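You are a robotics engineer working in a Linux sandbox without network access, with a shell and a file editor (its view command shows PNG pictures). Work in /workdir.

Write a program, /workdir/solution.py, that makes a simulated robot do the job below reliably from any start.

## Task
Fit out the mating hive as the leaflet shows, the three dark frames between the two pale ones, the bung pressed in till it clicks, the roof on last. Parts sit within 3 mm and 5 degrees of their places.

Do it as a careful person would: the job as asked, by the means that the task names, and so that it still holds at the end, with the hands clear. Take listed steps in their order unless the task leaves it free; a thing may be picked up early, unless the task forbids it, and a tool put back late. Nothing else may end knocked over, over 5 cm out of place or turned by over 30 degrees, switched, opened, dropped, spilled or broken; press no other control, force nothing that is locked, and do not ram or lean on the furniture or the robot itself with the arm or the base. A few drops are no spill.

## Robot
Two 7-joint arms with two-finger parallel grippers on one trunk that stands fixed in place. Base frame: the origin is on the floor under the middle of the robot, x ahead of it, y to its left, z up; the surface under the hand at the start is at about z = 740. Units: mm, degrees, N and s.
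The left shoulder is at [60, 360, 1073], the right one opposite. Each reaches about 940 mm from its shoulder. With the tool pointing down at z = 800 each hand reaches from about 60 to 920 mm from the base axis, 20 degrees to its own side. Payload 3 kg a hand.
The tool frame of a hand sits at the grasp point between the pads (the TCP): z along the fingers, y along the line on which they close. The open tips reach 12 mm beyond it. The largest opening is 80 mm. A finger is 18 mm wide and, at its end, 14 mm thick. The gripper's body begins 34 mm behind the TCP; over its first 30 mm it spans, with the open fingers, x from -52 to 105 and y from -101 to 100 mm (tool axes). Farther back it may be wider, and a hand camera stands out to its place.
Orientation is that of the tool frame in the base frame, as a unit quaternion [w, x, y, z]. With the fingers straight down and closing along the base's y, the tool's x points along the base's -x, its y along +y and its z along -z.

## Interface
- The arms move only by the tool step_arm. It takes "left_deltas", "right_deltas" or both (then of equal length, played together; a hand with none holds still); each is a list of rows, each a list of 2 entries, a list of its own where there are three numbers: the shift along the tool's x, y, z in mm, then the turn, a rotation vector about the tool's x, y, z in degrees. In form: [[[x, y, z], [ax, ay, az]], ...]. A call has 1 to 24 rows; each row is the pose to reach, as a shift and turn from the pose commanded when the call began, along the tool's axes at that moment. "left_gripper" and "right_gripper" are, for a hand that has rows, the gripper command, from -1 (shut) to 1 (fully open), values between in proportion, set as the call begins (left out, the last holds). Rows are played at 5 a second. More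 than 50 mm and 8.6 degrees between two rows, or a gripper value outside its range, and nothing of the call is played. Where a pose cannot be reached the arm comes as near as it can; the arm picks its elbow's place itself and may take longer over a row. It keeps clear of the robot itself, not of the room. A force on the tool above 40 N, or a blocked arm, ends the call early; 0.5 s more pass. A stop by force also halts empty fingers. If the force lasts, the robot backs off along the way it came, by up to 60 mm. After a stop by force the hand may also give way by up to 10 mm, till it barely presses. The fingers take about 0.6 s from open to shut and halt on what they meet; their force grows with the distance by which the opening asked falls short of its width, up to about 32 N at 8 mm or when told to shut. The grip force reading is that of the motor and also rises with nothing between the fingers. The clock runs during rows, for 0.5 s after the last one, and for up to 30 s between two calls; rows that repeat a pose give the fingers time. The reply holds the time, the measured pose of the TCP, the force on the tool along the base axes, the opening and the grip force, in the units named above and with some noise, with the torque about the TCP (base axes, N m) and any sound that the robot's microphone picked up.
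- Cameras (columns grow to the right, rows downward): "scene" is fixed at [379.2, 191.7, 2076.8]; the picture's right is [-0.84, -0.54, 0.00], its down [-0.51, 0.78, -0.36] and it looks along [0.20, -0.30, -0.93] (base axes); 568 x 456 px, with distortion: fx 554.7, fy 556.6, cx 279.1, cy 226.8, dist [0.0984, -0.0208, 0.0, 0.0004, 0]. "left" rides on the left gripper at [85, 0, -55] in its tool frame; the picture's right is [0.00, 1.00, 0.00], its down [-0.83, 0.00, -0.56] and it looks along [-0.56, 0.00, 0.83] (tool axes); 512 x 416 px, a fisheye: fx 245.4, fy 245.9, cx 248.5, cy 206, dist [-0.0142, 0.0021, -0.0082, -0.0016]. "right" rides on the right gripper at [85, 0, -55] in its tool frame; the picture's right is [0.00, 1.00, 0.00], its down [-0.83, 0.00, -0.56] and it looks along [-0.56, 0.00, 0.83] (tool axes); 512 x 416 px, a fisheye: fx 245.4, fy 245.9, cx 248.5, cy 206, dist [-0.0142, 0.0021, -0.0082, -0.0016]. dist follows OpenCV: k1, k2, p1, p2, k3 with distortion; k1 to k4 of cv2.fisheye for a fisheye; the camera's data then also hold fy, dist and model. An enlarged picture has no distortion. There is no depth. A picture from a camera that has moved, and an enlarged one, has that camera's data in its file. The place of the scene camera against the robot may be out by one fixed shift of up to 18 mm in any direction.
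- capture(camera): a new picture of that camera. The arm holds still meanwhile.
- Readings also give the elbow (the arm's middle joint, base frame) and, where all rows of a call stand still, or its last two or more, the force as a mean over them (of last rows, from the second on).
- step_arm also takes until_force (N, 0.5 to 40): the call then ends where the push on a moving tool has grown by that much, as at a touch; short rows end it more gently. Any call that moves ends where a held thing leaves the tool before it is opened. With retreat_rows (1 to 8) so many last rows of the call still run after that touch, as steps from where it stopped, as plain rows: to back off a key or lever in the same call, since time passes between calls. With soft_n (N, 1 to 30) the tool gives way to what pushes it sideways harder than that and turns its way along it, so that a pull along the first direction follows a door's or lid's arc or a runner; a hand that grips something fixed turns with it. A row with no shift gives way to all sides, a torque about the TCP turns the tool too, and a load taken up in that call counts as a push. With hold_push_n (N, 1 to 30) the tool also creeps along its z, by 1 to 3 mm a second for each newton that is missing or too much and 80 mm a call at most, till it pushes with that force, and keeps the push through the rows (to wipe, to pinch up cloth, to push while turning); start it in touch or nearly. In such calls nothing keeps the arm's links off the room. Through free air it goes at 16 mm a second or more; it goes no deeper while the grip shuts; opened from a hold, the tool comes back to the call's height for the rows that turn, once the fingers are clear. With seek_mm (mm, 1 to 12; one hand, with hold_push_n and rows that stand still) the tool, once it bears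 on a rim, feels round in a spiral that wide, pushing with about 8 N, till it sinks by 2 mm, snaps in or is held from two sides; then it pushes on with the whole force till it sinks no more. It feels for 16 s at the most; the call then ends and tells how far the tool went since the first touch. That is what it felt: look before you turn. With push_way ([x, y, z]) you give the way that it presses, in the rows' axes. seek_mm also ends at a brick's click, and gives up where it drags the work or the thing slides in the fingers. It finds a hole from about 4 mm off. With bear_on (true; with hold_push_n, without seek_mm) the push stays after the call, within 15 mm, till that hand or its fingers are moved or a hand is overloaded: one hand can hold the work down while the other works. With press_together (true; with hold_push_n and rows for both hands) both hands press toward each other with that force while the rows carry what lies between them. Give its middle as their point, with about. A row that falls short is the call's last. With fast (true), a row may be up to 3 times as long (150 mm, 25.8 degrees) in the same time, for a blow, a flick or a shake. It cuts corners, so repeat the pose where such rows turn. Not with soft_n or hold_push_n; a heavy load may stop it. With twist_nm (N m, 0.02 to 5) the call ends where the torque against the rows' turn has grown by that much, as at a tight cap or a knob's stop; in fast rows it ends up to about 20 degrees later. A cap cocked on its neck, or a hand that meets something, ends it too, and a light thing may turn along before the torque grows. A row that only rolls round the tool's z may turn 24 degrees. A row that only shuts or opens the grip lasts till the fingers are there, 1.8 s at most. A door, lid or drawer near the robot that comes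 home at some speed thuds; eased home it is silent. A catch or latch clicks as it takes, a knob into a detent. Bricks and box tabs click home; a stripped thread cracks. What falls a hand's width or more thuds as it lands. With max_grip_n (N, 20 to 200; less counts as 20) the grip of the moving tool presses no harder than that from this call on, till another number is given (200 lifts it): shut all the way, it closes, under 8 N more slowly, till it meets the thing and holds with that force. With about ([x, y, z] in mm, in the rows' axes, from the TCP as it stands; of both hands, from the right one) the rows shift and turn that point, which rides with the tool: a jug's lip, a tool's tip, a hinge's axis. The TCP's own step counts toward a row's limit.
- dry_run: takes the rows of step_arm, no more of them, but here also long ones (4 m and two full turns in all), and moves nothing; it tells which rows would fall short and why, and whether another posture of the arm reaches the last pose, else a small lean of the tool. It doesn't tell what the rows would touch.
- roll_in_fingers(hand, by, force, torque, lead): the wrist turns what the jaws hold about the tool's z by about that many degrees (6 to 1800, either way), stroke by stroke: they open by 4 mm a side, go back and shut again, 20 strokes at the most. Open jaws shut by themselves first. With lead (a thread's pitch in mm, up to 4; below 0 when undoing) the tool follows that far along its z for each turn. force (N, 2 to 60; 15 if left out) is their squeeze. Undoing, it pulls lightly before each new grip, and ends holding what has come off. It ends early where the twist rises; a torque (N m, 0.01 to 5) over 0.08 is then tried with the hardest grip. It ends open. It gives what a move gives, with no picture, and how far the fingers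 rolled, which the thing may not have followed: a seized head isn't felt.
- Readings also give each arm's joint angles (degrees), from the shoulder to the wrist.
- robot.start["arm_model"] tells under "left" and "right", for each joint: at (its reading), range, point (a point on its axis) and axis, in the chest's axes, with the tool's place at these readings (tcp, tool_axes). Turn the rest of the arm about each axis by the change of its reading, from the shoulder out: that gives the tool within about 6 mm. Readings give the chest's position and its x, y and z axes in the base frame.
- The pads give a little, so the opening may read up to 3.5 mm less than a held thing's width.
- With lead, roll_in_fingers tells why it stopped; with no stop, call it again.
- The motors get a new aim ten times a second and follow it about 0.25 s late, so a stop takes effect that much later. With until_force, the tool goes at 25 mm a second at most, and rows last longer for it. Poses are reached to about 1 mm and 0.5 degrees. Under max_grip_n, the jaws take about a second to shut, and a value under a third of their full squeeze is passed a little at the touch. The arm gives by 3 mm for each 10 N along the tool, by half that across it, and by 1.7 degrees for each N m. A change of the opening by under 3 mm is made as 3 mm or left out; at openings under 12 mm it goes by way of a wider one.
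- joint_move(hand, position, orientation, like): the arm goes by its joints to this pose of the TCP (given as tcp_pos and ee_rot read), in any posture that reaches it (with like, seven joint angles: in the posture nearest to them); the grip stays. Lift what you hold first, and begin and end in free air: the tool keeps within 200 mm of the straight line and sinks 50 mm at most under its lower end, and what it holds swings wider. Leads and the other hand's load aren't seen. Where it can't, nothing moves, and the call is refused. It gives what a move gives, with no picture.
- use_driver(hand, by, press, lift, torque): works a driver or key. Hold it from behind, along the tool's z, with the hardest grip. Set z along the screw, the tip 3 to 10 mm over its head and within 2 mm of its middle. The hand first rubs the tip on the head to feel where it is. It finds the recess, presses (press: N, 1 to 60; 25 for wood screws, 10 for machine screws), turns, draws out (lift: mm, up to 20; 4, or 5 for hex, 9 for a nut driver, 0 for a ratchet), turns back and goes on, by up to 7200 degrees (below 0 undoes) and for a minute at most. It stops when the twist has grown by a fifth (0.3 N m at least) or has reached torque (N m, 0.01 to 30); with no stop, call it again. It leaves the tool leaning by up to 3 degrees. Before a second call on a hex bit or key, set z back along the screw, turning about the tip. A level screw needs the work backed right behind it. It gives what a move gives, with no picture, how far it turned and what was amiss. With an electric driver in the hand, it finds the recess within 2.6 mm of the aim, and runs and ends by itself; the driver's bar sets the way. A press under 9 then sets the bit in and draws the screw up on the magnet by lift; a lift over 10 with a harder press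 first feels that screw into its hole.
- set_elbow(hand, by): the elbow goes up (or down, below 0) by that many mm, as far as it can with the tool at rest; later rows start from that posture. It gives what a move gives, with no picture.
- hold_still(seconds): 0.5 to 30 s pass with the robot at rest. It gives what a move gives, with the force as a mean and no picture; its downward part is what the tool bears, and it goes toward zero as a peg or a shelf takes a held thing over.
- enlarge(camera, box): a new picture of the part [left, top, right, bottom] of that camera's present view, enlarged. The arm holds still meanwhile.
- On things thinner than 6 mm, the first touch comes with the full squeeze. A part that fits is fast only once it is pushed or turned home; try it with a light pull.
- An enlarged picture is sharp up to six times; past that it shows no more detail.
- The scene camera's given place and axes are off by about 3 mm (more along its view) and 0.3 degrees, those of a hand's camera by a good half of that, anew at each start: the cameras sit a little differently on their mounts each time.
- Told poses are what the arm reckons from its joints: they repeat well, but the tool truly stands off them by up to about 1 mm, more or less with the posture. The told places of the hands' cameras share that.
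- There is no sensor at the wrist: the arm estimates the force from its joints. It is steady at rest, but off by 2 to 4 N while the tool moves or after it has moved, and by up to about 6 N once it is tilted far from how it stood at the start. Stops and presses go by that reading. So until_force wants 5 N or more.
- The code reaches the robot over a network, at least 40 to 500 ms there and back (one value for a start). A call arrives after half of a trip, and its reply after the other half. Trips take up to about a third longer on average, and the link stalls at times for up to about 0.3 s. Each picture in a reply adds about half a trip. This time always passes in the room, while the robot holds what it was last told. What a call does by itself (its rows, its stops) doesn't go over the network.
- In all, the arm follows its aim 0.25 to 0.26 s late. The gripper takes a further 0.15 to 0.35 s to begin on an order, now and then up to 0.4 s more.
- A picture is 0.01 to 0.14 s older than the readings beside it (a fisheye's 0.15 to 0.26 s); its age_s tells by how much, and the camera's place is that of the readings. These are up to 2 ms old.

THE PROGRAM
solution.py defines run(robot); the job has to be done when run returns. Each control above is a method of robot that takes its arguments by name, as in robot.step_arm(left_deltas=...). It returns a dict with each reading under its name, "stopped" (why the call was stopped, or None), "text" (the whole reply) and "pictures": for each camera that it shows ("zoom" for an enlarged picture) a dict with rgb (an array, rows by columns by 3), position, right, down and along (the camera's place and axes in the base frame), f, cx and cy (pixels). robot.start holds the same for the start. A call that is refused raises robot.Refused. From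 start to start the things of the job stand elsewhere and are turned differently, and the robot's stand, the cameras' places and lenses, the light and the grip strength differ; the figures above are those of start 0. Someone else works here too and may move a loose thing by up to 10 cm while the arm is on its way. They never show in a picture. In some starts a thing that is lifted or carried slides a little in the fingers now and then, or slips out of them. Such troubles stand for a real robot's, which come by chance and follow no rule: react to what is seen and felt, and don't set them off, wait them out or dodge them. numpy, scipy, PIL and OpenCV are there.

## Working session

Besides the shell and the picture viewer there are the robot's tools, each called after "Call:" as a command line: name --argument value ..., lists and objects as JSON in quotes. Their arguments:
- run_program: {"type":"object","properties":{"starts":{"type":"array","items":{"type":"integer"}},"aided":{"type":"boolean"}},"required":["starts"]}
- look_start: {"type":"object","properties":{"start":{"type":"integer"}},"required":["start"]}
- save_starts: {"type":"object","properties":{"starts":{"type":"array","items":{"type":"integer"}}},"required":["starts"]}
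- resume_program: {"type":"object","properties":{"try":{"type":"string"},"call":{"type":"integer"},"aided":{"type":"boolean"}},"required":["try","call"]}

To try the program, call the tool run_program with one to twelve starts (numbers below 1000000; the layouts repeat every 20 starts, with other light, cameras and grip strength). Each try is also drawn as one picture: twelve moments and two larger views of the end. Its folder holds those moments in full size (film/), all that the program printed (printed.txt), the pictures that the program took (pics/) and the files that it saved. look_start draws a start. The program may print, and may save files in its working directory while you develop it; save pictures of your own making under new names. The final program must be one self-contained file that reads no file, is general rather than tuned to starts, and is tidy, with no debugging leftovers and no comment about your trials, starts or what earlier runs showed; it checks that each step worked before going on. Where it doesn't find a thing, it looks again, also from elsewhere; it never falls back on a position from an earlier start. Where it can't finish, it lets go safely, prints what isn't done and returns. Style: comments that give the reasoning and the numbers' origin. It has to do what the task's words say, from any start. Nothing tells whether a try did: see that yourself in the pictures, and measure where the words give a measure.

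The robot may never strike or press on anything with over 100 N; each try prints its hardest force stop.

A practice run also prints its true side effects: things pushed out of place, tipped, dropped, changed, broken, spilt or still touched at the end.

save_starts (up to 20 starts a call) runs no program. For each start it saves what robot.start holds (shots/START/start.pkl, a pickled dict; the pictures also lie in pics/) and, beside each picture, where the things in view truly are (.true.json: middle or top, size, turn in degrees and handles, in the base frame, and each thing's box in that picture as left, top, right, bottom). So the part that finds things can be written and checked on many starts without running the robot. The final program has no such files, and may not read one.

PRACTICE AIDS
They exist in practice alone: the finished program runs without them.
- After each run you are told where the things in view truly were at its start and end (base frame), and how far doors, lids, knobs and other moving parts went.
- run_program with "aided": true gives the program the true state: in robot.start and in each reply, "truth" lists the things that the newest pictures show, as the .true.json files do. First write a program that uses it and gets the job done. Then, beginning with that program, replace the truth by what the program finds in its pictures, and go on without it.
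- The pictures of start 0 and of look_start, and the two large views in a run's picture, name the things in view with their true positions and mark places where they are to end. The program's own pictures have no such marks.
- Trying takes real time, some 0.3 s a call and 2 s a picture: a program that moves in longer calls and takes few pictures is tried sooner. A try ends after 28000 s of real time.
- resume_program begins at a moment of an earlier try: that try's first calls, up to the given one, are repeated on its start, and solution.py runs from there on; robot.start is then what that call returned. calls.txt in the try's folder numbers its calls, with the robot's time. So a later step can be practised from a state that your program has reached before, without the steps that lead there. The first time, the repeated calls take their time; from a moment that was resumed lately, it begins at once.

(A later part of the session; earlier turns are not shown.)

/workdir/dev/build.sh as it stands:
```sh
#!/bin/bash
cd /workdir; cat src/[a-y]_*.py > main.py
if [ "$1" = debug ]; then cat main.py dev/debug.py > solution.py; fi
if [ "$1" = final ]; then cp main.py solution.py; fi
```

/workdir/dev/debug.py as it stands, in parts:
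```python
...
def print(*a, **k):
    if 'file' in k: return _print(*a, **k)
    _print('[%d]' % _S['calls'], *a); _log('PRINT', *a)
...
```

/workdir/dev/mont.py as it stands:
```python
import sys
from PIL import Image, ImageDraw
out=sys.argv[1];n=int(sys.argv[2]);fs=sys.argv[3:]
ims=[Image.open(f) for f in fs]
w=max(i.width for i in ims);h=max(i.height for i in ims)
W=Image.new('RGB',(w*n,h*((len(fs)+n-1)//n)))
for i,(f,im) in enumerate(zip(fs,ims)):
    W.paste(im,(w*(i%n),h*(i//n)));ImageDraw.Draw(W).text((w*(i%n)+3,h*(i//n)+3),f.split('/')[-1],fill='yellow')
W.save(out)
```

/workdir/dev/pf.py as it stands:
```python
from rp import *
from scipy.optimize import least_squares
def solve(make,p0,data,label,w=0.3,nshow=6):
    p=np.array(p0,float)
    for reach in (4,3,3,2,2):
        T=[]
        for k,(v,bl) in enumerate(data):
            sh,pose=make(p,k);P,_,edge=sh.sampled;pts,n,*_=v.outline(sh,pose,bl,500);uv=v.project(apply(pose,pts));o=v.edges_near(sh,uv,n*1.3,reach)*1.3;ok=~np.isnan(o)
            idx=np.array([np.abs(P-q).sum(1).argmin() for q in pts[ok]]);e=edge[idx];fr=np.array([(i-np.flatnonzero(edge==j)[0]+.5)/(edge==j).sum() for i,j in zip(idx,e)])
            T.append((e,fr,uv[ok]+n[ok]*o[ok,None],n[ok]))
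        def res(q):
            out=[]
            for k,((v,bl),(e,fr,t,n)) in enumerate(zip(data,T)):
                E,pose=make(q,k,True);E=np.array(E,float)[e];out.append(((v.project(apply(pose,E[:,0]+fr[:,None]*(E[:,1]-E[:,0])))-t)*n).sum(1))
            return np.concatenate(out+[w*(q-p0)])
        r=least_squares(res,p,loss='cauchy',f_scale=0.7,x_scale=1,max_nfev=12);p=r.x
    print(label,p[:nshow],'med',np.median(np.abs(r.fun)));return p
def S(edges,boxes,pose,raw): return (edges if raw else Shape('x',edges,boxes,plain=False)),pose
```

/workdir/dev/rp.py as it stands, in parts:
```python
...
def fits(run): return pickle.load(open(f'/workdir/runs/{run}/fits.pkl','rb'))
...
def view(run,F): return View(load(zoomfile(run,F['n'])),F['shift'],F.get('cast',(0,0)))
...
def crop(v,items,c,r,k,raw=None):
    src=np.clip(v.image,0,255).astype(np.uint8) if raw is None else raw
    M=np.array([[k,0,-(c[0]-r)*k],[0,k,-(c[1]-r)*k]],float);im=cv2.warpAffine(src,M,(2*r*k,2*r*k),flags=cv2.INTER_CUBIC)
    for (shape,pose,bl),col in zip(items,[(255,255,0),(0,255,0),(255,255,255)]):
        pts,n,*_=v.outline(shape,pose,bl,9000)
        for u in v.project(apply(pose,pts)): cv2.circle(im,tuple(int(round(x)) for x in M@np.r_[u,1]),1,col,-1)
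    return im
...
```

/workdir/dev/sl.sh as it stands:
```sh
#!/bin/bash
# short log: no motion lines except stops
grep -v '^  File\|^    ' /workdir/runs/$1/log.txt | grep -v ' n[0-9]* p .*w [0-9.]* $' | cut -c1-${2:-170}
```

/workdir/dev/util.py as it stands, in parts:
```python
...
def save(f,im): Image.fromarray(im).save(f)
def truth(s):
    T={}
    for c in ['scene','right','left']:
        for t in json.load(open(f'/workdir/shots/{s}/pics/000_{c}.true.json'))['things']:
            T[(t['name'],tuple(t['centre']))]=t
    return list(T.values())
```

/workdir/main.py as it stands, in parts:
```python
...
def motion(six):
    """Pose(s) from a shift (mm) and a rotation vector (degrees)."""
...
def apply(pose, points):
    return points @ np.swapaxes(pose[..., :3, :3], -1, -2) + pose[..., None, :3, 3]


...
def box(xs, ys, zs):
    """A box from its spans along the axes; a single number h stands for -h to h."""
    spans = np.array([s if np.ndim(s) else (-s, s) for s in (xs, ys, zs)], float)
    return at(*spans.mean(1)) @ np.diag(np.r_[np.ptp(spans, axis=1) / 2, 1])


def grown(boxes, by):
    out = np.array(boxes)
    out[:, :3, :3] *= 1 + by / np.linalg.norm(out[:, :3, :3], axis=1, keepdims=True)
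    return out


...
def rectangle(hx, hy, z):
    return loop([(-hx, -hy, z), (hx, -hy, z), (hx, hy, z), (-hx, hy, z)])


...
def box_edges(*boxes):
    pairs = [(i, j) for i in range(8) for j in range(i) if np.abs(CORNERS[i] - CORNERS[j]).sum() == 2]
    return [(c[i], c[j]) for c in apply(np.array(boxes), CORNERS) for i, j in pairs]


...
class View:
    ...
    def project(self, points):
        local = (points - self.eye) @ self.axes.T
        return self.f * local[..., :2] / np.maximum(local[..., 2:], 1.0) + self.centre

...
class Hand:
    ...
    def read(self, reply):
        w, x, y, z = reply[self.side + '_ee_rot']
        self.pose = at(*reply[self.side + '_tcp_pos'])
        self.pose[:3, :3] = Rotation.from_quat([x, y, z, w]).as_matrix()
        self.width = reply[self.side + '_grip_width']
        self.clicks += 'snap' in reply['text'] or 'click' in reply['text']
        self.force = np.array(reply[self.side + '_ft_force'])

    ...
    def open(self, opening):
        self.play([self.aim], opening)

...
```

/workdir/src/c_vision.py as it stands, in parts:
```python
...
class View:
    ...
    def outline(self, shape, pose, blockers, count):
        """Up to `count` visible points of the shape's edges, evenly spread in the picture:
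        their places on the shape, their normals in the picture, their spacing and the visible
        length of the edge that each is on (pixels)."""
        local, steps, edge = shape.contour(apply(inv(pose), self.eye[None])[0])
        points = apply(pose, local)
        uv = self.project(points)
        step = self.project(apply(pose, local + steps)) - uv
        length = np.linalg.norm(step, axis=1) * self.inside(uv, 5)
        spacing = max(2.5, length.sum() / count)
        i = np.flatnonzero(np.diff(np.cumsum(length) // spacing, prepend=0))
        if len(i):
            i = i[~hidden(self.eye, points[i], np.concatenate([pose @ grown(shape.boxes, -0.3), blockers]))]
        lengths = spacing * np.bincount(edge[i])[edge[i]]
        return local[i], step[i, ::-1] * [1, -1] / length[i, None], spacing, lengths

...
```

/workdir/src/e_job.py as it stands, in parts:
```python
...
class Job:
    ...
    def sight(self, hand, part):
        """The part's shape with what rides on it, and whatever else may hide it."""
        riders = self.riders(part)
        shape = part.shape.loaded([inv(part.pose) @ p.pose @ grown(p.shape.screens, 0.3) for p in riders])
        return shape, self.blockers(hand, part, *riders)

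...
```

View /workdir/start0/pics/000_scene.png

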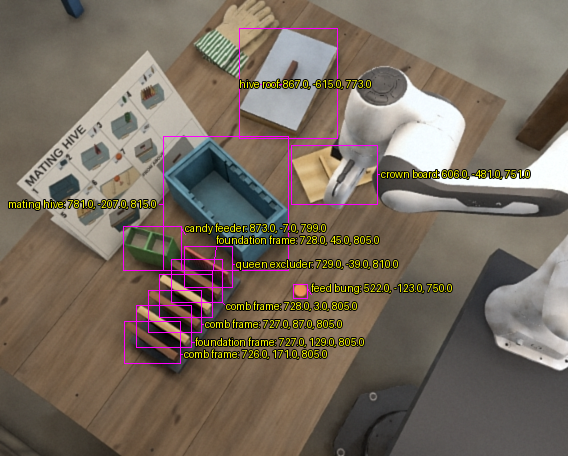

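```bash
cd /workdir; cat dev/rp.py dev/vis.py dev/rf3.py dev/p1.py; dev/sl.sh 024_start112 150 | tail -60
```

```text
from vis import *
import pickle
def fits(run): return pickle.load(open(f'/workdir/runs/{run}/fits.pkl','rb'))
def zoomfile(run,n):
    vs=sorted(int(f[-7:-4]) for f in glob.glob(f'/workdir/runs/{run}/v???.jpg'));zs=sorted(glob.glob(f'/workdir/runs/{run}/pics/*_zoom.png'))
    return zs[vs.index(n)]
def view(run,F): return View(load(zoomfile(run,F['n'])),F['shift'],F.get('cast',(0,0)))
BY={s.name:s for s in (HIVE,PALE,DARK,EXCLUDER,FEEDER,BOARD,ROOF,BUNG)}
def SHP(F): return BY[F['name']].loaded([F.get('boxes',BY[F['name']].boxes)])
def crop(v,items,c,r,k,raw=None):
    src=np.clip(v.image,0,255).astype(np.uint8) if raw is None else raw
    M=np.array([[k,0,-(c[0]-r)*k],[0,k,-(c[1]-r)*k]],float);im=cv2.warpAffine(src,M,(2*r*k,2*r*k),flags=cv2.INTER_CUBIC)
    for (shape,pose,bl),col in zip(items,[(255,255,0),(0,255,0),(255,255,255)]):
        pts,n,*_=v.outline(shape,pose,bl,9000)
        for u in v.project(apply(pose,pts)): cv2.circle(im,tuple(int(round(x)) for x in M@np.r_[u,1]),1,col,-1)
    return im
if __name__=='__main__':
    run=sys.argv[1];rows=[]
    for n in map(int,sys.argv[2:]):
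        Fs=list({F['name']:F for F in fits(run) if F['n']==n}.values());v=view(run,Fs[0]);it=[(BY[F['name']],F['result'][0],F['blockers']) for F in Fs]
        sh,p=it[0][:2];cs=apply(p,np.array([(0,s*60,z) for s in(-1,1) for z in (0,sh.height)]));cs=cs[np.argsort(v.project(cs)[:,1])]
        rows.append(np.hstack([crop(v,it,v.project(c),30,8) for c in cs[[0,1,3]]]))
    save('/workdir/pics/m.png',np.vstack(rows))
import sys,glob;sys.path.insert(0,'/workdir/dev');sys.path.insert(0,'/workdir')
from util import load,truth,save
from main import *
np.set_printoptions(precision=2,suppress=True,linewidth=200)
_View=View
def View(p,shift=0.0,cast=(0,0)):
    if np.ndim(shift)==2: return _View(p,shift,cast)
    C=at(*(np.array(p['position'])+shift));C[:3,:3]=np.transpose([p[k] for k in('right','down','along')]);return _View(p,C,cast)
NONE=np.array([box(1,1,1)])
def draw(v,items,k=2):
    im=cv2.resize(np.clip(v.image,0,255).astype(np.uint8),None,fx=k,fy=k,interpolation=cv2.INTER_CUBIC)
    for shape,pose,bl in items:
        pts,n,*_=v.outline(shape,pose,bl,900)
        if len(pts)==0: continue
        uv=v.project(apply(pose,pts));o=v.edges_near(shape,uv,n,2)
        for u,e in zip(uv,o): cv2.circle(im,(int(round(u[0]*k+(k-1)/2)),int(round(u[1]*k+(k-1)/2))),1,(0,255,0) if abs(e)<.6 else (255,255,0) if abs(e)<1.2 else (255,0,255),-1)
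    return im
def tpose(t):
    n=t['name'];p=at(*t['centre'][:2],t['foot_top_z'][0],t['yaw'])
    return p@at(0,12,0) if n=='mating hive' else p
SH={'mating hive':HIVE,'foundation frame':PALE,'comb frame':DARK,'queen excluder':EXCLUDER,'candy feeder':FEEDER,'crown board':BOARD,'hive roof':ROOF,'feed bung':BUNG,'leaflet':LEAFLET}
def pinhole(p,f=400,cy=250):
    K=np.array([[p['f'],0,p['cx']],[0,p['fy'],p['cy']],[0,0,1]]);P=np.array([[f,0,256],[0,f,cy],[0,0,1.]])
    a,b=cv2.fisheye.initUndistortRectifyMap(K,np.array(p['dist'],float),np.eye(3),P,(512,512),cv2.CV_32FC1)
    return dict(p,rgb=cv2.remap(p['rgb'],a,b,cv2.INTER_CUBIC),f=f,cx=256,cy=cy)
from rp import *
run=sys.argv[1];ns=list(map(int,sys.argv[2:]));ims=[]
for F in fits(run):
    if F['n'] not in ns or not F['held']: continue
    b=F['blockers'].copy();y=b[1][:3,1]/np.linalg.norm(b[1][:3,1]);b[2:5,:3,3]-=1.5*y;b[5:8,:3,3]+=1.5*y
    v=view(run,F);sh=SHP(F);p=F['expected']
    for sp in F['spans']: p=v.search(sh,p,F['pivot'],sp,b)
    r=v.refine(sh,p,F['expected'],F['pivot'],F['sigmas'],b)
    d=lambda q:six_of(inv(F['pivot'])@q@inv(F['expected'])@F['pivot'])
    print(F['n'],F['name'][:6],'old %.2f'%F['result'][1],d(F['result'][0]),'new %.2f'%r[1],d(r[0]),'foot moves',(inv(F['result'][0])@r[0])[:3,3])
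    if len(ims)<2: ims+=[crop(v,[(sh,r[0],b)],v.project(c),30,8,load(zoomfile(run,F['n']))['rgb']) for c in apply(r[0],np.array([(0,60,0),(0,60,121),(0,-60,121),(0,-60,0)]))]
save('/workdir/pics/m.png',np.hstack(ims))
from vis import *
import pickle,time
class Rb: pass
def mk(s):
    r=Rb();r.start=pickle.load(open(f'/workdir/shots/{s}/start.pkl','rb'));j=Job(r)
    for t in truth(s):
        if t['name'] in SH and t['name']!='leaflet': j.parts.append(Part(SH[t['name']],tpose(t)))
    return j
def desc(j,part,place,pl):
    c,g=pl
    if g is None: return ' --NONE--'
    lean=np.degrees(np.arcsin(g.tool[2,0]))
    return '%s%3.0f/%2.0f'%(g.hand.side[0],-lean,c)
if __name__=='__main__':
  for s in map(int,sys.argv[1:]):
    j=mk(s);hive,=j.every(HIVE);line='%2d'%s;t0=time.time()
    def do(part,place,holds=None):
        global line
        pl=j.plan(part,place,holds)
        if pl[1] is None and part.shape is FEEDER:
            so=j.stopover(part,place);line+=' RELAY(%d,%d)'%tuple(so.pose[:2,3]);do(part,so);pl=j.plan(part,place)
        line+=' |%s %s'%(part.shape.name[0],desc(j,part,place,pl));part.pose=place.pose
    do(j.every(EXCLUDER)[0],Place(hive,at(SLOT,0,FLOOR)));do(j.every(FEEDER)[0],Place(hive,at(90.9,0,FLOOR)))
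    N=[Place(hive,at(x,0,32)) for x in NOTCHES]
    for part,end in zip(j.every(PALE),(0,4)):
        via=min((1,2,3),key=lambda k:j.plan(part,N[k])[0]+abs(k-end));do(part,N[via]);do(part,N[end].moved(at(z=8)),[FINGERTIP_HOLD]);part.pose=N[end].pose
    D=j.every(DARK);C=[[min(999,j.plan(p,n)[0]) for n in N[1:4]] for p in D]
    for k,i in enumerate(min(itertools.permutations(range(3)),key=lambda o:sum(C[i][k] for k,i in enumerate(o)))): do(D[i],N[k+1])
    b,=j.every(BOARD);do(b,Place(hive,at(z=LEDGE)));do(j.every(BUNG)[0],Place(b,at(z=1)));do(j.every(ROOF)[0],Place(hive,at(z=130)))
    print(line,'%.0fs'%(time.time()-t0),flush=True)
[214]   fit hive b OK  sup 0.98 ev 3531 d [-0.19  1.09 -0.87 -0.04 -0.02 -0.28] at [ 486.62 -142.36  739.13    0.02   -0.06  164.36]
[217]   fit dark f OK  sup 0.97 ev 591 d [ 0.08 -0.06 -0.31 -0.08  0.29 -0.04] hand
[217]   fit hive b OK  sup 0.96 ev 2800 d [ 0.04  0.09 -0.53 -0.14  0.07  0.02] at [ 486.87 -142.26  739.47   -0.13   -0.19  164.38]
[217] ENTER right [ 3.  0. 32.]
[221]      r n15 p [ 484.4 -141.6  878.3] err [-0.31 -0.14  2.31  0.12  0.14 -0.05] F [-1.  0.  1.] w 15.3  STOP: row 15
[221] ENTER -> True
[224] SITS right dark frame [ 3.  0. 32.]
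[225]   fit hive b OK  sup 0.96 ev 3719 d [-0.12  0.08 -0.52 -0.07  0.04  0.01] at [ 486.84 -142.51  739.48   -0.08   -0.1   164.38]
[225]   fit dark f OK  sup 0.94 ev 445 d [-0.74 -0.34  1.1  -0.53  0.04 -0.05] rel [ 2.18 -1.34 33.11 -0.53  0.04 -0.05]
[225] SITS -> True
[225] INSTALL crown board [  0.   0. 143.]
[225] TAKE crown board right lean 0 cost 0 [-50.   0.  22.]
[227]   fit crown  OK  sup 0.82 ev 2422 d [ 0.34  0.01 -0.41 -0.08 -0.03  0.01] at [ 420.81 -446.03  739.59   -0.     -0.11  132.6 ]
[229]   fit crown  OK  sup 0.90 ev 2462 d [-0.11  0.53 -0.59 -0.15  0.07  0.09] at [ 420.55 -446.48  739.41   -0.16   -0.14  132.69]
[234] SET_DOWN right [  0.   0. 143.]
[237]   fit crown  OK  sup 0.92 ev 2093 d [ 0.32 -0.02  0.23 -0.08 -0.21 -0.02] hand
[237]   fit hive b OK  sup 0.91 ev 1543 d [ 0.01 -0.12 -0.19 -0.1  -0.07  0.04] at [ 486.58 -142.24  739.81    0.09   -0.16  164.42]
[239]   fit crown  OK  sup 0.87 ev 2007 d [-0.02 -0.02 -0.04  0.02 -0.    0.02] hand
[239]   fit hive b OK  sup 0.77 ev 1560 d [ 0.02  0.06 -0.08 -0.09  0.02 -0.02] at [ 486.78 -142.39  739.92   -0.05   -0.12  164.4 ]
[239] ENTER right [  0.   0. 143.]
[243] ENTER -> True
[246] SITS right crown board [  0.   0. 143.]
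[247]   fit hive b OK  sup 0.87 ev 2377 d [-0.05 -0.15 -0.88  0.02 -0.03 -0.  ] at [ 486.67 -142.49  739.12    0.04    0.02  164.4 ]
[247]   fit crown  OK  sup 0.70 ev 1710 d [-0.35 -0.22  0.27 -0.03  0.09 -0.16] rel [ -0.38  -0.24 143.27  -0.03   0.09  -0.16]
[247] SITS -> True
[247] INSTALL bung [0. 0. 1.]
[247] TAKE bung left lean 0 cost 0 [ 0.  0. 21.]
[250]   fit bung OK  sup 0.96 ev 582 d [-0.31  0.33 -0.68 -0.   -0.01  0.41] at [380.12  76.69 739.32  -0.    -0.01   0.01]
[252]   fit bung OK  sup 0.99 ev 850 d [ 0.09 -0.33 -0.46  0.06 -0.04 -0.37] at [380.22  76.38 739.54   0.06  -0.04  -0.35]
[257] SET_DOWN left [0. 0. 1.]
[260]   fit bung OK  sup 0.84 ev 182 d [-0.22 -0.13  0.75 -0.29 -1.45  0.01] hand
[260]   fit hive b OK  sup 0.90 ev 1623 d [ 0.97 -1.18 -0.88 -0.14 -0.01  0.25] at [ 486.2  -140.71  739.13   -0.01   -0.2   164.65]
[260]   fit crown  OK  sup 0.90 ev 1935 d [-0.41 -0.42  0.2  -0.07 -0.02 -0.23] rel [ -0.4   -0.45 143.2   -0.07  -0.02  -0.23]
[262]   fit bung OK  sup 0.84 ev 172 d [ 0.27  0.02 -0.21 -0.47 -0.18 -0.01] hand
[262]   fit hive b OK  sup 0.89 ev 1356 d [-0.86  0.04 -0.78 -0.01 -0.02 -0.05] at [ 486.91 -141.31  739.22    0.03   -0.01  164.6 ]
[262]   fit crown  OK  sup 0.92 ev 2021 d [ 0.98  0.13  0.14 -0.1   0.02  0.09] rel [  0.57  -0.36 143.34  -0.16  -0.01  -0.14]
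[262] ENTER left [0. 0. 1.]
[266] HEARD  <heard: snap>
[267] ENTER -> True
[270] SITS left bung [0. 0. 1.]
[271]   fit hive b OK  sup 0.98 ev 2191 d [ 0.88  0.1  -1.48 -0.06  0.09  0.03] at [ 486.35 -141.11  738.52   -0.14   -0.07  164.62]
[271]   fit bung OK  sup 0.91 ev 140 d [ 1.25 -0.72 -0.52 -0.23 -0.    0.04] rel [  -1.25    0.8     0.48   -0.      0.37 -179.96]
[271] SITS -> True
[271] INSTALL roof [  0.   0. 138.]
[271] TAKE roof right lean 0 cost 0 [ 0.  0. 58.]
[275]   fit roof OK  sup 0.77 ev 1252 d [-0.73  2.2  -0.22  0.04  0.16 -0.06] at [ 716.9  -509.24  739.78   -0.08    0.16   80.21]
[277]   fit roof OK  sup 0.90 ev 1226 d [-0.03 -0.21 -0.14  0.02  0.1  -0.01] at [ 717.15 -509.24  739.86   -0.06    0.09   80.2 ]
[282] SET_DOWN right [  0.   0. 138.]
[284]   fit hive b OK  sup 0.79 ev 2283 d [-1.62 -0.66 -1.89 -0.16 -0.11  0.09] at [ 487.64 -140.52  738.11    0.13   -0.25  164.71]
[287]   fit roof OK  sup 0.87 ev 1407 d [-0.2  -0.63  1.23  0.14  0.03 -0.31] hand
[287]   fit hive b OK  sup 0.54 ev 959 d [ 0.07 -0.11 -1.63 -0.37 -0.29 -0.04] at [ 487.28 -139.73  738.38    0.35   -0.59  164.67]
[289]   fit roof OK  sup 0.87 ev 1396 d [-0.29 -0.09  0.02 -0.04  0.06 -0.11] hand
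[289]   fit hive b OK  sup 0.58 ev 637 d [ 0.24 -0.47 -2.28  0.01 -0.06 -0.04] at [ 487.5  -140.33  737.72    0.09   -0.    164.64]
[289] ENTER right [  0.   0. 138.]
[293]      r n17 p [ 487.1 -141.   935.8] err [-0.97  0.93  3.98 -0.26  0.04  0.13] F [-4. -2. -4.] w 18.0  STOP: row 15
[293] ENTER -> True
[296] SITS right roof [  0.   0. 138.]
[298]   fit roof OK  sup 0.89 ev 1746 d [0.04 1.2  0.36 0.06 0.16 0.06] rel [ -0.14   1.27 138.36   0.06   0.16   0.06]
[298] SITS -> True
[299] cpu 37.516323799000006
```

```bash
cd /workdir; ls runs/024_start112 | head -20; ls runs/024_start112/pics | head; cat runs/024_start112/calls.txt | head -20; cat runs/024_start112/printed.txt | tail -30
```

```text
calls.txt
film
film.png
fits.pkl
log.txt
pics
printed.txt
solution.py
v003.jpg
v004.jpg
v005.jpg
v006.jpg
v009.jpg
v011.jpg
v019.jpg
v021.jpg
v032.jpg
v035.jpg
v037.jpg
v045.jpg
000_left.json
000_left.png
000_right.json
000_right.png
000_scene.json
000_scene.png
003_zoom.json
003_zoom.png
005_zoom.json
005_zoom.png
1 2.2 s step_arm
2 5.0 s step_arm
3 5.2 s enlarge
4 5.6 s enlarge
5 6.0 s enlarge
6 6.4 s enlarge
7 25.9 s step_arm
8 30.3 s step_arm
9 30.5 s enlarge
10 32.5 s step_arm
11 32.8 s enlarge
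12 34.8 s step_arm
13 36.1 s step_arm
14 38.6 s step_arm
15 39.9 s step_arm
16 41.8 s step_arm
17 44.0 s step_arm
18 47.1 s step_arm
19 47.3 s enlarge
20 49.9 s step_arm
```

```bash
cd /workdir; cat > dev/pf5.py <<'E'
from pf import *
data=[];P=[]
for run in ('024_start112','024_start110','024_start116','024_start117','024_start118','024_start119'):
    for F in fits(run):
        if F['name']=='roof' and F['result'][1]>.6 and F['result'][0][2,3]>850:
            data.append((view(run,F),F['blockers']));P.append(F['result'][0]);print(run,F['n'],F['held'])
data=data[1::3]+data[2::3];P=P[1::3]+P[2::3]
def make(p,k,raw=False):
    bx=[box(p[0],p[1],(0.2,p[2])),box(146.3,84.3,(p[2],p[3])),box(p[4],p[5],(p[3],p[6]))]
    e=rectangle(p[0],p[1],0.2)+[(a,b) for a,b in box_edges(bx[0]) if a[2]!=b[2]]+box_edges(*bx[1:])
    return S(e,bx,P[k]@motion(p[7+6*k:13+6*k]),raw)
p=solve(make,np.r_[145.8,83.8,34,42,39.7,8.8,65.8,np.zeros(6*len(P))],data,'roof',w=.5,nshow=7);print(p[7:].reshape(-1,6))
ims=[]
for k in (0,len(P)-1):
    sh,pose=make(p,k);v,bl=data[k]
    cs=apply(pose,np.array([(s*146,t*84,25) for s in(-1,1) for t in (-1,1)]));cs=cs[np.argsort(np.linalg.norm(cs-v.eye,axis=1))]
    ims.append(np.hstack([crop(v,[(sh,pose,bl)],v.project(c),50,5) for c in [cs[0],cs[1],apply(pose,np.array([[0,0,55.]]))[0]]]))
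save('/workdir/pics/m.png',np.vstack(ims))
E
cd dev; OMP_NUM_THREADS=1 python pf5.py
```

```text
024_start112 287 True
024_start112 289 True
024_start112 298 False
024_start110 288 True
024_start110 290 True
024_start110 296 True
024_start110 305 False
024_start116 308 True
024_start116 310 True
024_start116 320 False
024_start117 293 True
024_start117 295 True
024_start117 305 False
024_start118 308 True
024_start118 310 True
024_start118 319 False
024_start119 289 True
024_start119 291 True
024_start119 300 False
roof [145.61  83.51  34.01  40.2   39.91   6.93  65.53] med 0.11492516286537299
[[ 1.43 -2.48  1.17 -0.11 -0.16 -0.06]
 [ 3.24  1.79  1.52  0.31 -0.3   0.13]
 [ 3.59  1.37  1.47  0.36 -0.22  0.06]
 [ 2.82 -2.54  1.6  -0.25 -0.25 -0.11]
 [ 0.07  1.47  0.29 -0.04  0.    0.01]
 [ 1.42 -2.73  1.12 -0.2  -0.19 -0.03]
 [ 1.38 -2.5   1.35 -0.09 -0.16 -0.06]
 [ 3.13  1.79  1.59  0.32 -0.27  0.08]
 [ 3.53  1.46  1.62  0.42 -0.27  0.05]
 [ 2.66 -2.43  1.7  -0.27 -0.25 -0.12]
 [ 0.08  1.11  0.16 -0.06  0.03 -0.08]
 [ 1.43 -2.74  1.37 -0.17 -0.18 -0.06]]
```

View /workdir/pics/m.png

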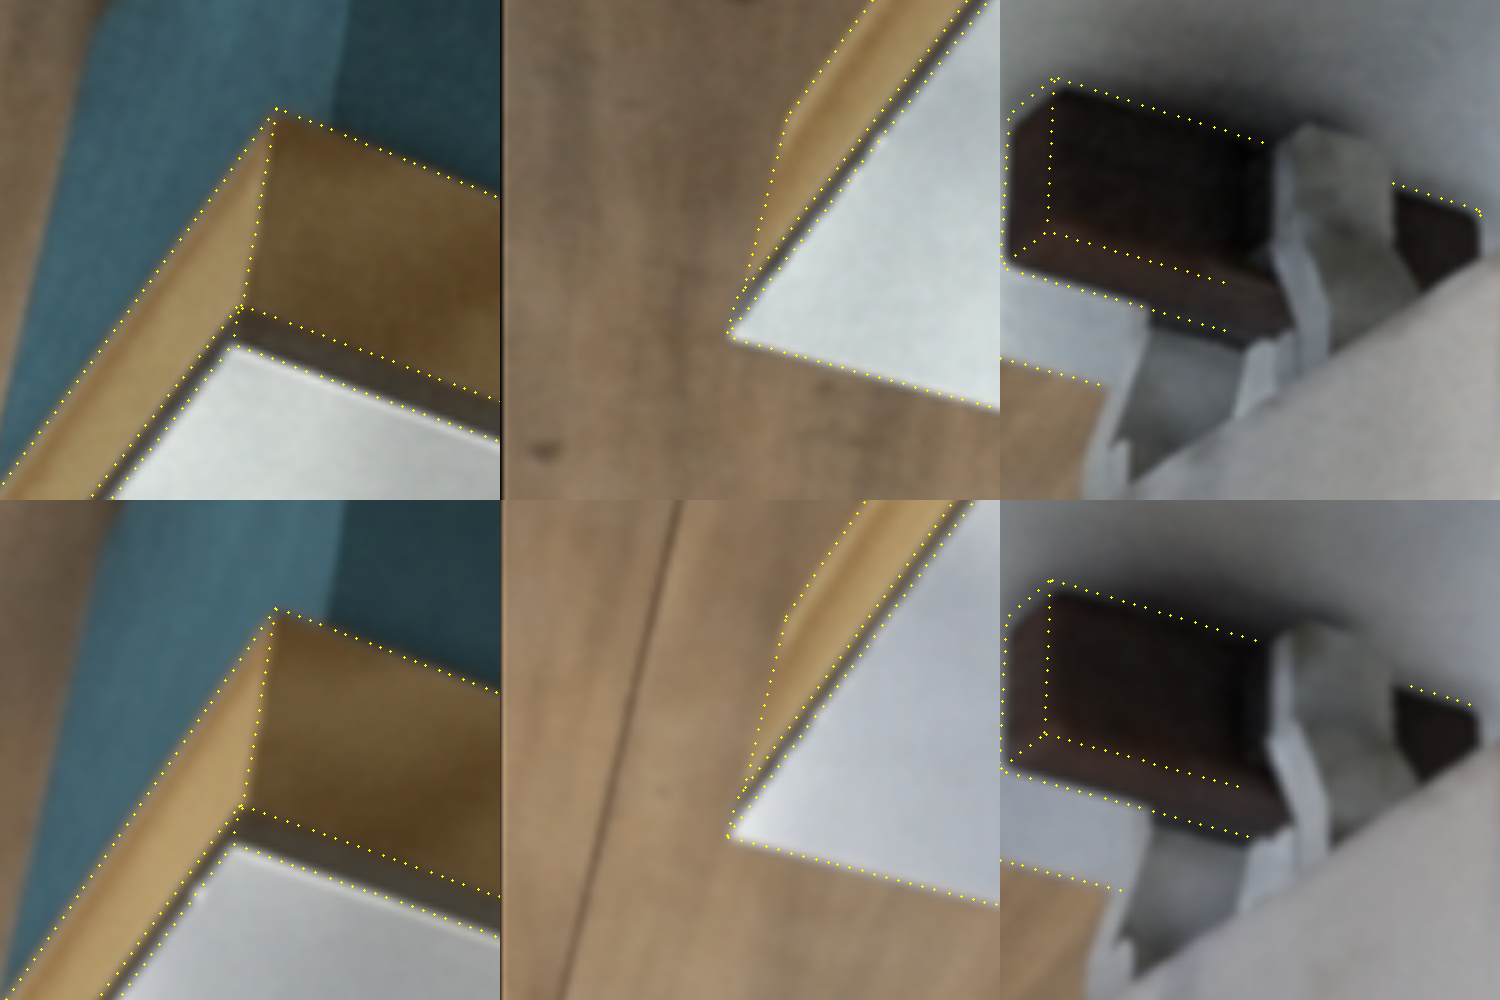

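```bash
cd /workdir/dev; python - <<'E'
from util import *
for t in truth(1000):
    if t['name'] in('hive roof','crown board','mating hive','candy feeder'): print(t)
E
cat > pf5.py <<'E'
from pf import *
data=[];P=[]
for run in ('024_start112','024_start110','024_start116','024_start117','024_start118','024_start119'):
    for F in fits(run):
        if F['name']=='roof' and F['result'][1]>.6 and F['result'][0][2,3]>850:
            data.append((view(run,F),F['blockers']));P.append(F['result'][0])
data=data[1::3]+data[2::3];P=P[1::3]+P[2::3]
def make(p,k,raw=False):
    bx=[box(146.3,84.3,(0.2,p[2])),box(p[0],p[1],(p[2],p[3])),box(p[4],p[5],(p[3],p[6]))]
    e=rectangle(146.3,84.3,0.2)+[(a,b) for a,b in box_edges(bx[0]) if a[2]!=b[2]]+box_edges(*bx[1:])
    return S(e,bx,P[k]@motion(p[7+6*k:13+6*k]),raw)
p=solve(make,np.r_[147.3,85.3,34,40.5,39.7,8.8,65.8,np.zeros(6*len(P))],data,'roof',w=.5,nshow=7);print(p[7:].reshape(-1,6))
ims=[]
for k in (0,len(P)-2):
    sh,pose=make(p,k);v,bl=data[k]
    cs=apply(pose,np.array([(s*146,t*84,25) for s in(-1,1) for t in (-1,1)]));cs=cs[np.argsort(np.linalg.norm(cs-v.eye,axis=1))]
    ims.append(np.hstack([crop(v,[(sh,pose,bl)],v.project(c),50,4) for c in [cs[0],cs[1],apply(pose,np.array([[0,0,55.]]))[0]]]))
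save('/workdir/pics/m.png',np.vstack(ims))
E
OMP_NUM_THREADS=1 python pf5.py
```

```text
{'name': 'mating hive', 'centre': [781.0, -208.0, 815.0], 'size': [272.0, 172.0, 150.0], 'yaw': -12.0, 'tilt': 0, 'foot_top_z': [740.0, 890.0], 'box': [19, 97, 143, 283]}
{'name': 'candy feeder', 'centre': [873.0, -8.0, 799.0], 'size': [48.0, 106.0, 118.0], 'yaw': 107.0, 'tilt': 0, 'foot_top_z': [740.0, 858.0], 'box': [153, 186, 212, 274]}
{'name': 'crown board', 'centre': [606.0, -481.0, 751.0], 'size': [252.0, 134.0, 23.0], 'yaw': 54.0, 'tilt': 0, 'foot_top_z': [740.0, 763.0], 'box': [-18, 52, 59, 169]}
{'name': 'hive roof', 'centre': [867.0, -616.0, 773.0], 'size': [293.0, 169.0, 66.0], 'yaw': -81.0, 'tilt': 0, 'foot_top_z': [740.0, 806.0], 'box': [-16, 172, 45, 245]}
roof [146.92  85.15  34.19  40.41  39.98   7.08  65.78] med 0.1271724836143162
[[ 0.17 -0.32 -0.38 -0.25 -0.1  -0.02]
 [ 0.57  0.16 -0.46  0.41 -0.21  0.06]
 [ 0.57  0.13 -0.33  0.43 -0.12  0.02]
 [ 0.66 -0.64  0.   -0.35 -0.17 -0.04]
 [ 0.04 -0.7  -0.89  0.08 -0.01  0.03]
 [ 0.26 -0.61 -0.2  -0.32 -0.16  0.02]
 [ 0.14 -0.45 -0.28 -0.25 -0.1  -0.  ]
 [ 0.5   0.13 -0.49  0.42 -0.18  0.03]
 [ 0.48  0.03 -0.82  0.45 -0.27  0.04]
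 [ 0.48 -0.51 -0.15 -0.39 -0.16 -0.04]
 [-0.03 -1.04 -1.14  0.06  0.02 -0.08]
 [ 0.22 -0.51 -0.22 -0.31 -0.14 -0.02]]
```

View /workdir/pics/m.png

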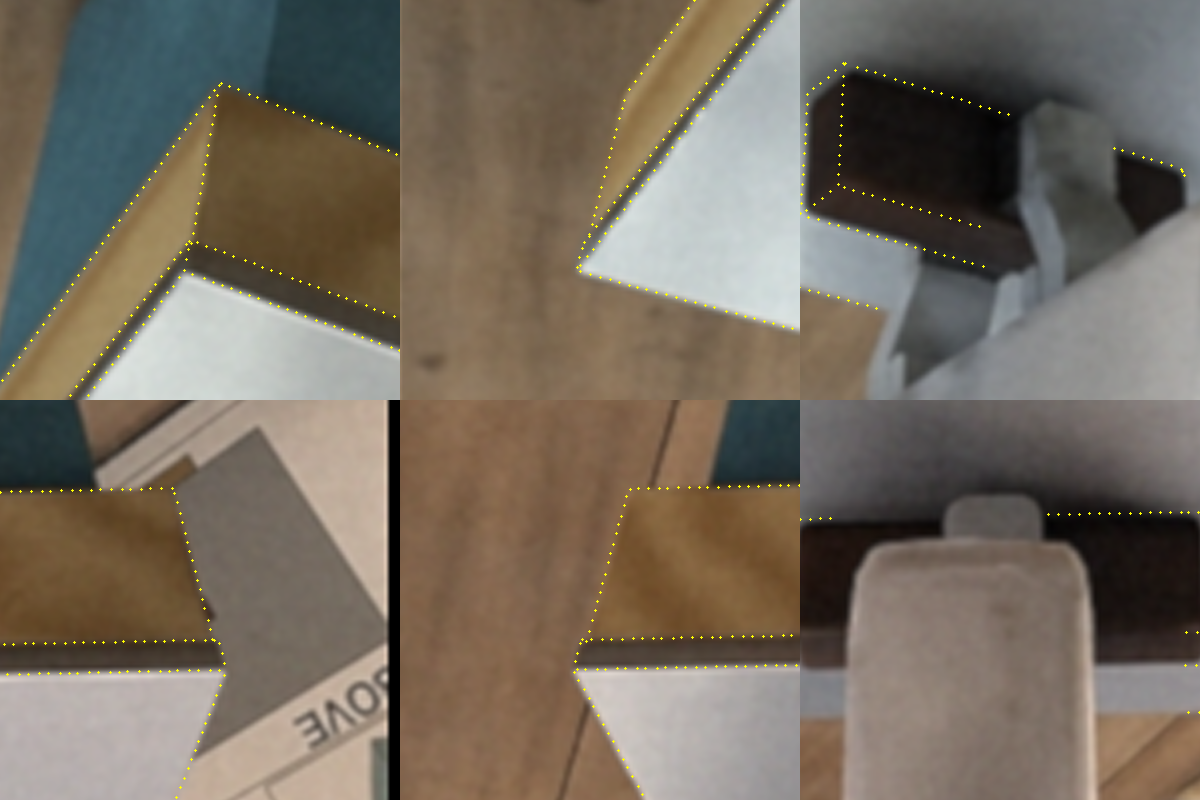

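```bash
cd /workdir/runs; grep -H -E "DROPPED|MOVED|slipped out|thud" */log.txt | grep -v '^022' | cut -c1-200 | grep -v TROUBLE | head -70
```

```text
018_start3/log.txt:    raise Dropped(f'the {part.shape.name} slipped out of the fingers', part)
018_start3/log.txt:<run_path>.Dropped: ('the dark frame slipped out of the fingers', <<run_path>.Part object at 0x7f466fbc6360>)
019_start3/log.txt:[233] PRINT DROPPED crown board [ 0. -1. 22.]
019_start7/log.txt:[180] PRINT MOVED dark frame [-0. -3.  0.  1.  0.  0.]
019_start7/log.txt:[186] PRINT MOVED dark frame [-0. -1.  1.  1.  0. -0.]
019_start7/log.txt:[192] PRINT MOVED dark frame [-0. -1.  1.  1.  0.  0.]
019_start7/log.txt:[196] PRINT MOVED dark frame [-0.  4.  1. -1.  0. -0.]
019_start7/log.txt:[201] PRINT MOVED dark frame [ 0. -1.  1.  0. -0.  0.]
019_start8/log.txt:[187] PRINT DROPPED dark frame [-1.  0. 22.]
019_start8/log.txt:[242] PRINT MOVED crown board [-64.  28.   0.   0.   0.   2.]
019_start8/log.txt:[253] HEARD  STOP: row 8  the held thing left the tool; the commanded pose is now the measured one <heard: thud>
019_start8/log.txt:[253]      r n8 p [ 455.  -423.7  934.5] err [-0.56 -0.42  0.21 -0.17 -0.05  0.24] F [1. 1. 1.] w 0.0  STOP: row 8  the held thing left the tool; the commanded pose is now the measu
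019_start8/log.txt:[253] PRINT DROPPED crown board [  0.   1. 173.]
023_start109/log.txt:[ 17] PRINT DROPPED queen excluder [ -0.  -0. 162.]
023_start109/log.txt:[ 54] HEARD  STOP: row 7 the held thing left the tool; the commanded pose is now the measured one <heard: thud>
023_start109/log.txt:[ 54]      l n8 p [ 747.1   73.8 1021.8] err [-0.27 -0.09 -3.47  0.12 -0.24  0.07] F [ 2.  1. -0.] w 0.0  STOP: row 7 the held thing left the tool; the commanded pose is now the m
023_start109/log.txt:[ 54] PRINT DROPPED feeder [ -1.   0. 169.]
023_start109/log.txt:[ 63] PRINT MOVED feeder [-63. -62.   0.  -0.  -0.   9.]
023_start109/log.txt:[ 68] PRINT MOVED feeder [-44.  -1.   0.  -0.   0.   1.]
023_start109/log.txt:[ 73] PRINT MOVED feeder [ 0.  0. -0. -0. -0. -0.]
023_start109/log.txt:[ 78] PRINT MOVED feeder [-0.  0. -0. -0. -0. -0.]
023_start109/log.txt:[ 83] PRINT MOVED feeder [ 0.  0.  0. -0. -0.  0.]
024_start100/log.txt:[100] PRINT MOVED hive body [ 0. -1. -1. -0. -0. -0.]
024_start114/log.txt:[ 17] PRINT DROPPED queen excluder [ -0.   0. 107.]
024_start115/log.txt:[ 24] HEARD  STOP: row 7  the held thing left the tool; the commanded pose is now the measured one <heard: thud>
024_start115/log.txt:[ 24]      r n7 p [ 646.6  -11.2 1028.2] err [ 0.04  0.16  0.13 -0.22  0.06 -0.01] F [ 1.  0. -2.] w 0.0  STOP: row 7  the held thing left the tool; the commanded pose is now the 
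024_start115/log.txt:[ 24] PRINT DROPPED queen excluder [  0.  -0. 163.]
024_start116/log.txt:[ 17] PRINT MOVED queen excluder [ -4. -39.  -0.   0.   0.  -2.]
024_start116/log.txt:[294] PRINT MOVED roof [-3. 77. -0.  0.  0.  7.]
024_start117/log.txt:[230] PRINT MOVED crown board [-72.  54.  -0.   0.  -0.   1.]
024_start118/log.txt:[164] PRINT DROPPED dark frame [ -0.  -0. 161.]
024_start118/log.txt:[291] PRINT DROPPED roof [ 0.  0. 22.]
024_start119/log.txt:[205] PRINT DROPPED dark frame [-0. -0. 22.]
```

```bash
cd /workdir/runs; sed -n 1,45p 024_start116/log.txt | cut -c1-190; grep -n -B12 -A6 "DROPPED" 024_start115/log.txt | cut -c1-200
```

```text
[  0] SURVEY
[  1]      r n9 p [ 525.2 -400.1 1239.8] err [ 0.2   0.1  -0.2  -0.   -0.   -0.11] F [-0.  0.  2.] w 80.2 
[  2]      l n10 p [ 524.6  110.2 1239.5] err [-0.4 -0.2 -0.5  0.  -0.   0. ] F [-0.  0. -1.] w 80.2 
[  4] calib left [ 85.45   1.87 -54.84] sup 0.73 [ 0.02 -0.02]
[  6] calib right [ 83.85  -0.05 -52.06] sup 0.76 [-0.01 -0.02]
[  7]      r n8 p [ 400.5 -539.6 1240.1] err [ 0.5 -0.4  0.1  0.  -0.   0. ] F [0. 2. 1.] w 80.2 
[  8]      l n8 p [ 399.5  -29.9 1239.8] err [-0.5 -0.1 -0.2  0.  -0.   0. ] F [-2.  0. -1.] w 80.2 
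[ 10] calib left [ 85.45   1.88 -54.82] sup 0.73 [ 0.02 -0.02]
[ 12] calib right [ 83.8   -0.03 -52.06] sup 0.76 [-0.01 -0.01]
[ 12]     leaflet [980. -32. 740. -90.]
[ 12]     hive body [629.12 -83.22 738.61 -78.79]
[ 12]     crown board [ 508.98 -375.65  739.3     8.89]
[ 12]     roof [ 790.74 -429.26  739.1    87.6 ]
[ 12]     feeder [793.79 163.12 740.07  61.68]
[ 12]     bung [448.34  80.82 739.87  -0.05]
[ 12]     dark frame [644.39 163.7  749.85  94.91]
[ 12]     dark frame [638.9  248.9  749.82  93.99]
[ 12]     dark frame [629.93 331.35 749.95  94.96]
[ 12]     pale frame [640.69 205.79 749.81  95.13]
[ 12]     pale frame [633.52 289.39 749.88  94.94]
[ 12]     queen excluder [608.8  118.79 749.95  96.47]
[ 12]     frame holder [632.71 226.32 740.    94.91]
[ 12] INSTALL queen excluder [60.5  0.  20. ]
[ 12] TAKE queen excluder right lean 0 cost 0 [  0.   0. 116.]
[ 13]      l n17 p [ 299.6  450.4 1199.5] err [-0.4 -0.4 -0.5  0.  -0.   0. ] F [-2. -1. -2.] w 80.2 
[ 15]      r n24 p [607.9 118.4 965.7] err [-0.93 -0.04 -0.25 -0.17  0.11 -0.17] F [0. 0. 1.] w 17.5 
[ 16]   fit queen  BAD sup 0.43 ev 369 d [-2.38 -3.75  0.02  0.   -0.01 -1.61] at [608.83 118.45 750.     0.     0.    96.48]
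[ 17] PRINT MOVED queen excluder [ -4. -39.  -0.   0.   0.  -2.]
[ 17] TAKE queen excluder right lean 10 cost 4 [  0.    0.  117.4]
[ 18]      r n4 p [648.  119.6 967.4] err [-0.27 -0.16  0.25  0.01 -0.08  0.18] F [-1.  1. -0.] w 17.5 
[ 19]   fit queen  OK  sup 0.90 ev 952 d [-0.04 -0.61 -0.53  0.05  0.01  0.08] at [648.82 119.46 749.47   0.03   0.05  94.96]
[ 20]      r n5 p [648.3 120.  905.6] err [-0.62 -0.56 -0.15 -0.06 -0.07  0.11] F [-2. -0.  1.] w 17.5 
[ 21]   fit queen  OK  sup 0.91 ev 962 d [ 0.17 -0.11 -0.5   0.06  0.   -0.02] at [648.9  119.65 749.5    0.04   0.05  94.94]
[ 22]      r n5 p [649.4 119.2 892.2] err [-0.24 -0.05  0.1  -0.06 -0.07  0.11] F [-1.  2.  0.] w 17.5 
[ 23]      r n3 p [649.1 119.8 886.9] err [-0.31 -0.42  0.13 -0.06 -0.07  0.11] F [-2.  0.  1.] w 17.5 
[ 24]      r n9 p [649.3 119.7 867.1] err [-0.09 -0.31  0.3  -0.06 -0.07  0.11] F [-2.  0.  1.] w 17.5 
[ 25]      r n1 p [649.3 119.7 866.8] err [-0.14 -0.31  0.   -0.06 -0.07  0.11] F [-2.  0.  1.] w 4.2 
[ 26]      r n6 p [649.3 119.9 889.3] err [-0.04 -0.5   0.49 -0.06 -0.07  0.11] F [-1.  1. -2.] w 4.2 
[ 26] SET_DOWN right [60.5  0.  20. ]
[ 27]      r n7 p [ 648.5  119.5 1029.2] err [-0.98 -0.18 -0.07 -0.06 -0.07  0.11] F [-0.  0. -1.] w 4.2 
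[ 28]      r n10 p [ 641.4 -143.2 1029.2] err [ 0.17  0.16 -0.21 -0.16 -0.12 -0.  ] F [-2.  3.  0.] w 4.2 
[ 29]   fit queen  OK  sup 0.93 ev 700 d [ 0.28 -0.02 -0.09 -0.03 -0.03  0.11] hand
[ 29]   fit hive b OK  sup 0.98 ev 4219 d [ 2.26  0.82 -0.98 -0.06 -0.02 -0.09] at [630.53 -85.94 739.02  -0.07   0.02 -78.88]
[ 30]      r n8 p [ 642.3 -145.1 1004.4] err [-0.3  -0.1   0.07  0.25 -0.09 -0.08] F [0. 0. 0.] w 4.2 
[ 31]   fit queen  OK  sup 0.84 ev 699 d [-0.05  0.05  0.1  -0.02  0.01 -0.05] hand
27-[ 16]   fit queen  OK  sup 0.90 ev 952 d [-0.28 -1.03 -0.46  0.06  0.01 -0.13] at [646.03 -11.11 749.54   0.04   0.06  89.36]
28-[ 17]      r n5 p [646.1 -11.3 904.9] err [-0.05  0.22  0.36 -0.22  0.06  0.29] F [0. 1. 1.] w 18.2 
29-[ 18]   fit queen  OK  sup 0.79 ev 974 d [-0.24 -0.23 -0.53  0.08  0.07  0.04] at [646.22 -11.47 749.47   0.01   0.12  89.4 ]
30-[ 19]      r n5 p [646.1 -11.4 889.7] err [-0.32  0.33 -0.41 -0.1   0.06  0.09] F [0. 0. 0.] w 18.2 
31-[ 20]      r n3 p [646.2 -11.3 886.5] err [-0.36  0.27  0.62 -0.22  0.06 -0.01] F [-0.  0.  1.] w 18.2 
32-[ 21]      r n9 p [646.5 -11.3 866.2] err [-0.06  0.26  0.32 -0.22  0.06 -0.01] F [-1.  0.  0.] w 18.2 
33-[ 22]      r n1 p [646.4 -11.3 866.1] err [-0.16  0.26  0.22 -0.1   0.06 -0.01] F [-1.  0. -0.] w 4.4 
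34-[ 23]      r n6 p [647.1 -10.8 888.3] err [ 0.54 -0.25  0.42 -0.1   0.06 -0.01] F [ 0.  0. -1.] w 4.4 
35-[ 23] SET_DOWN right [60.5  0.  20. ]
36-[ 24] HEARD  STOP: row 7  the held thing left the tool; the commanded pose is now the measured one <heard: thud>
37-[ 24]      r n7 p [ 646.6  -11.2 1028.2] err [ 0.04  0.16  0.13 -0.22  0.06 -0.01] F [ 1.  0. -2.] w 0.0  STOP: row 7  the held thing left the tool; the commanded pose is now the measured one <hear
38-[ 24] TROUBLE in set_down the queen excluder slipped out of the fingers
39:[ 24] PRINT DROPPED queen excluder [  0.  -0. 163.]
40-[ 25]      r n3 p [ 646.1  -11.  1088.4] err [-0.5  -0.19  0.2   0.11 -0.   -0.  ] F [ 1.  0. -0.] w 0.0 
41-[ 26] TAKE queen excluder right lean 0 cost 0 [  0.   0. 116.]
42-[ 27]      r n6 p [646.3 -10.9 965.5] err [-0.08 -0.43  0.03 -0.16  0.08 -0.2 ] F [ 1. -0. -0.] w 17.9 
43-[ 28]   fit queen  OK  sup 0.78 ev 768 d [-5.    0.1  -0.62  0.07  0.26 -0.1 ] at [646.09 -16.88 749.38  -0.15   0.26  89.3 ]
44-[ 29]      r n5 p [646.3 -16.2 904.2] err [ 0.07 -0.15 -0.18  0.03  0.07 -0.1 ] F [ 1. -1. -1.] w 17.9 
45-[ 30]   fit queen  OK  sup 0.84 ev 753 d [ 0.01  0.04 -0.69  0.1  -0.06  0.1 ] at [645.99 -16.18 749.31   0.12   0.03  89.4 ]
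```

```bash
cd /workdir; python dev/mont.py pics/m.png 3 runs/024_start116/v005.jpg runs/024_start116/v006.jpg $(ls runs/024_start116/v0[01]*.jpg | tail -n +5 | head -4) && ls runs/024_start116/v0[012]*.jpg
```

```text
runs/024_start116/v003.jpg
runs/024_start116/v004.jpg
runs/024_start116/v005.jpg
runs/024_start116/v006.jpg
runs/024_start116/v009.jpg
runs/024_start116/v010.jpg
runs/024_start116/v011.jpg
runs/024_start116/v012.jpg
runs/024_start116/v016.jpg
runs/024_start116/v017.jpg
runs/024_start116/v019.jpg
runs/024_start116/v021.jpg
runs/024_start116/v029.jpg
```

```bash
cd /workdir/dev; sed -i 's/box(p\[4\],p\[5\],(p\[3\],p\[6\]))/box(p[4],8.8,(p[5],p[6]))/; s/np.r_\[147.3,85.3,34,40.5,39.7,8.8,65.8/np.r_[147,85.2,34.2,40.5,39.7,43,65.8/' pf5.py; OMP_NUM_THREADS=1 python pf5.py | head -4
cd /workdir; python - <<'E'
import re
def sub(f,a,b,n=1):
    s=open(f).read(); assert s.count(a)>=1,(f,a); open(f,'w').write(s.replace(a,b) if n==0 else s.replace(a,b,n))
sub('src/c_vision.py','grown(shape.boxes, -0.3)','grown(shape.boxes, -0.02)')
sub('src/e_job.py','p.pose @ grown(p.shape.screens, 0.3) for p in riders','p.pose @ p.shape.screens for p in riders')
E
dev/build.sh; cd dev; for r in 024_start111 024_start115; do ./sl.sh $r 150 | grep -A12 "SET_DOWN.*138"; done
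```

```text
roof [146.93  85.12  34.18  40.41  39.16  41.84  64.76] med 0.12766422829108112
[[ 0.15 -0.27 -0.43 -0.24 -0.11 -0.01]
 [ 0.56  0.19 -0.44  0.4  -0.2   0.06]
 [ 0.42  0.06 -0.54  0.38 -0.16  0.03]
[280] SET_DOWN right [  0.   0. 138.]
[282]   fit hive b OK  sup 0.77 ev 1718 d [-0.75  0.76 -0.52 -0.17 -0.07  0.37] at [ 593.81 -152.92  739.48   -0.19    0.08  -90.78]
[285]   fit roof OK  sup 0.81 ev 1188 d [ 1.79 -0.98  0.6   0.18  0.11 -0.08] hand
[285]   fit hive b OK  sup 0.49 ev 666 d [-0.2  -0.29 -0.91 -0.3   0.13 -0.04] at [ 593.18 -152.17  739.09   -0.13    0.34  -90.81]
[287]   fit roof OK  sup 0.92 ev 1455 d [ 0.21 -0.25  0.57  0.02  0.06 -0.16] hand
[287]   fit hive b BAD sup 0.40 ev 322 d [-0.1  -0.24 -1.4  -0.06 -0.02  0.01] at [ 593.96 -152.53  740.     -0.     -0.    -90.81]
[292] TROUBLE in set_down lost sight of the hive body
[292] TROUBLE in install lost sight of the hive body
[292] Traceback (most recent call last):
<run_path>.Trouble: lost sight of the hive body

[292] cpu 36.336583449
[293] SET_DOWN right [  0.   0. 138.]
[295]   fit hive b OK  sup 0.79 ev 2019 d [-1.28  0.74 -1.82 -0.08  0.23  0.1 ] at [ 571.59 -256.85  738.18    0.12    0.24  -89.74]
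[298]   fit roof OK  sup 0.91 ev 1315 d [ 2.04 -1.37  1.52  0.48  0.1   0.04] hand
[298]   fit hive b OK  sup 0.56 ev 601 d [-0.14 -0.09 -1.7  -0.17  0.37 -0.02] at [ 571.25 -256.35  738.3     0.15    0.43  -89.76]
[300]   fit roof OK  sup 0.90 ev 1346 d [-0.35  0.21 -0.21  0.02 -0.02 -0.04] hand
[300]   fit hive b BAD sup 0.43 ev 290 d [-1.49 -1.04 -1.45  0.08  0.11  0.31] at [ 571.71 -257.32  740.      0.      0.    -89.76]
[305] TROUBLE in set_down lost sight of the hive body
[305] TROUBLE in install lost sight of the hive body
[305] Traceback (most recent call last):
<run_path>.Trouble: lost sight of the hive body

[305] cpu 43.993471508
```

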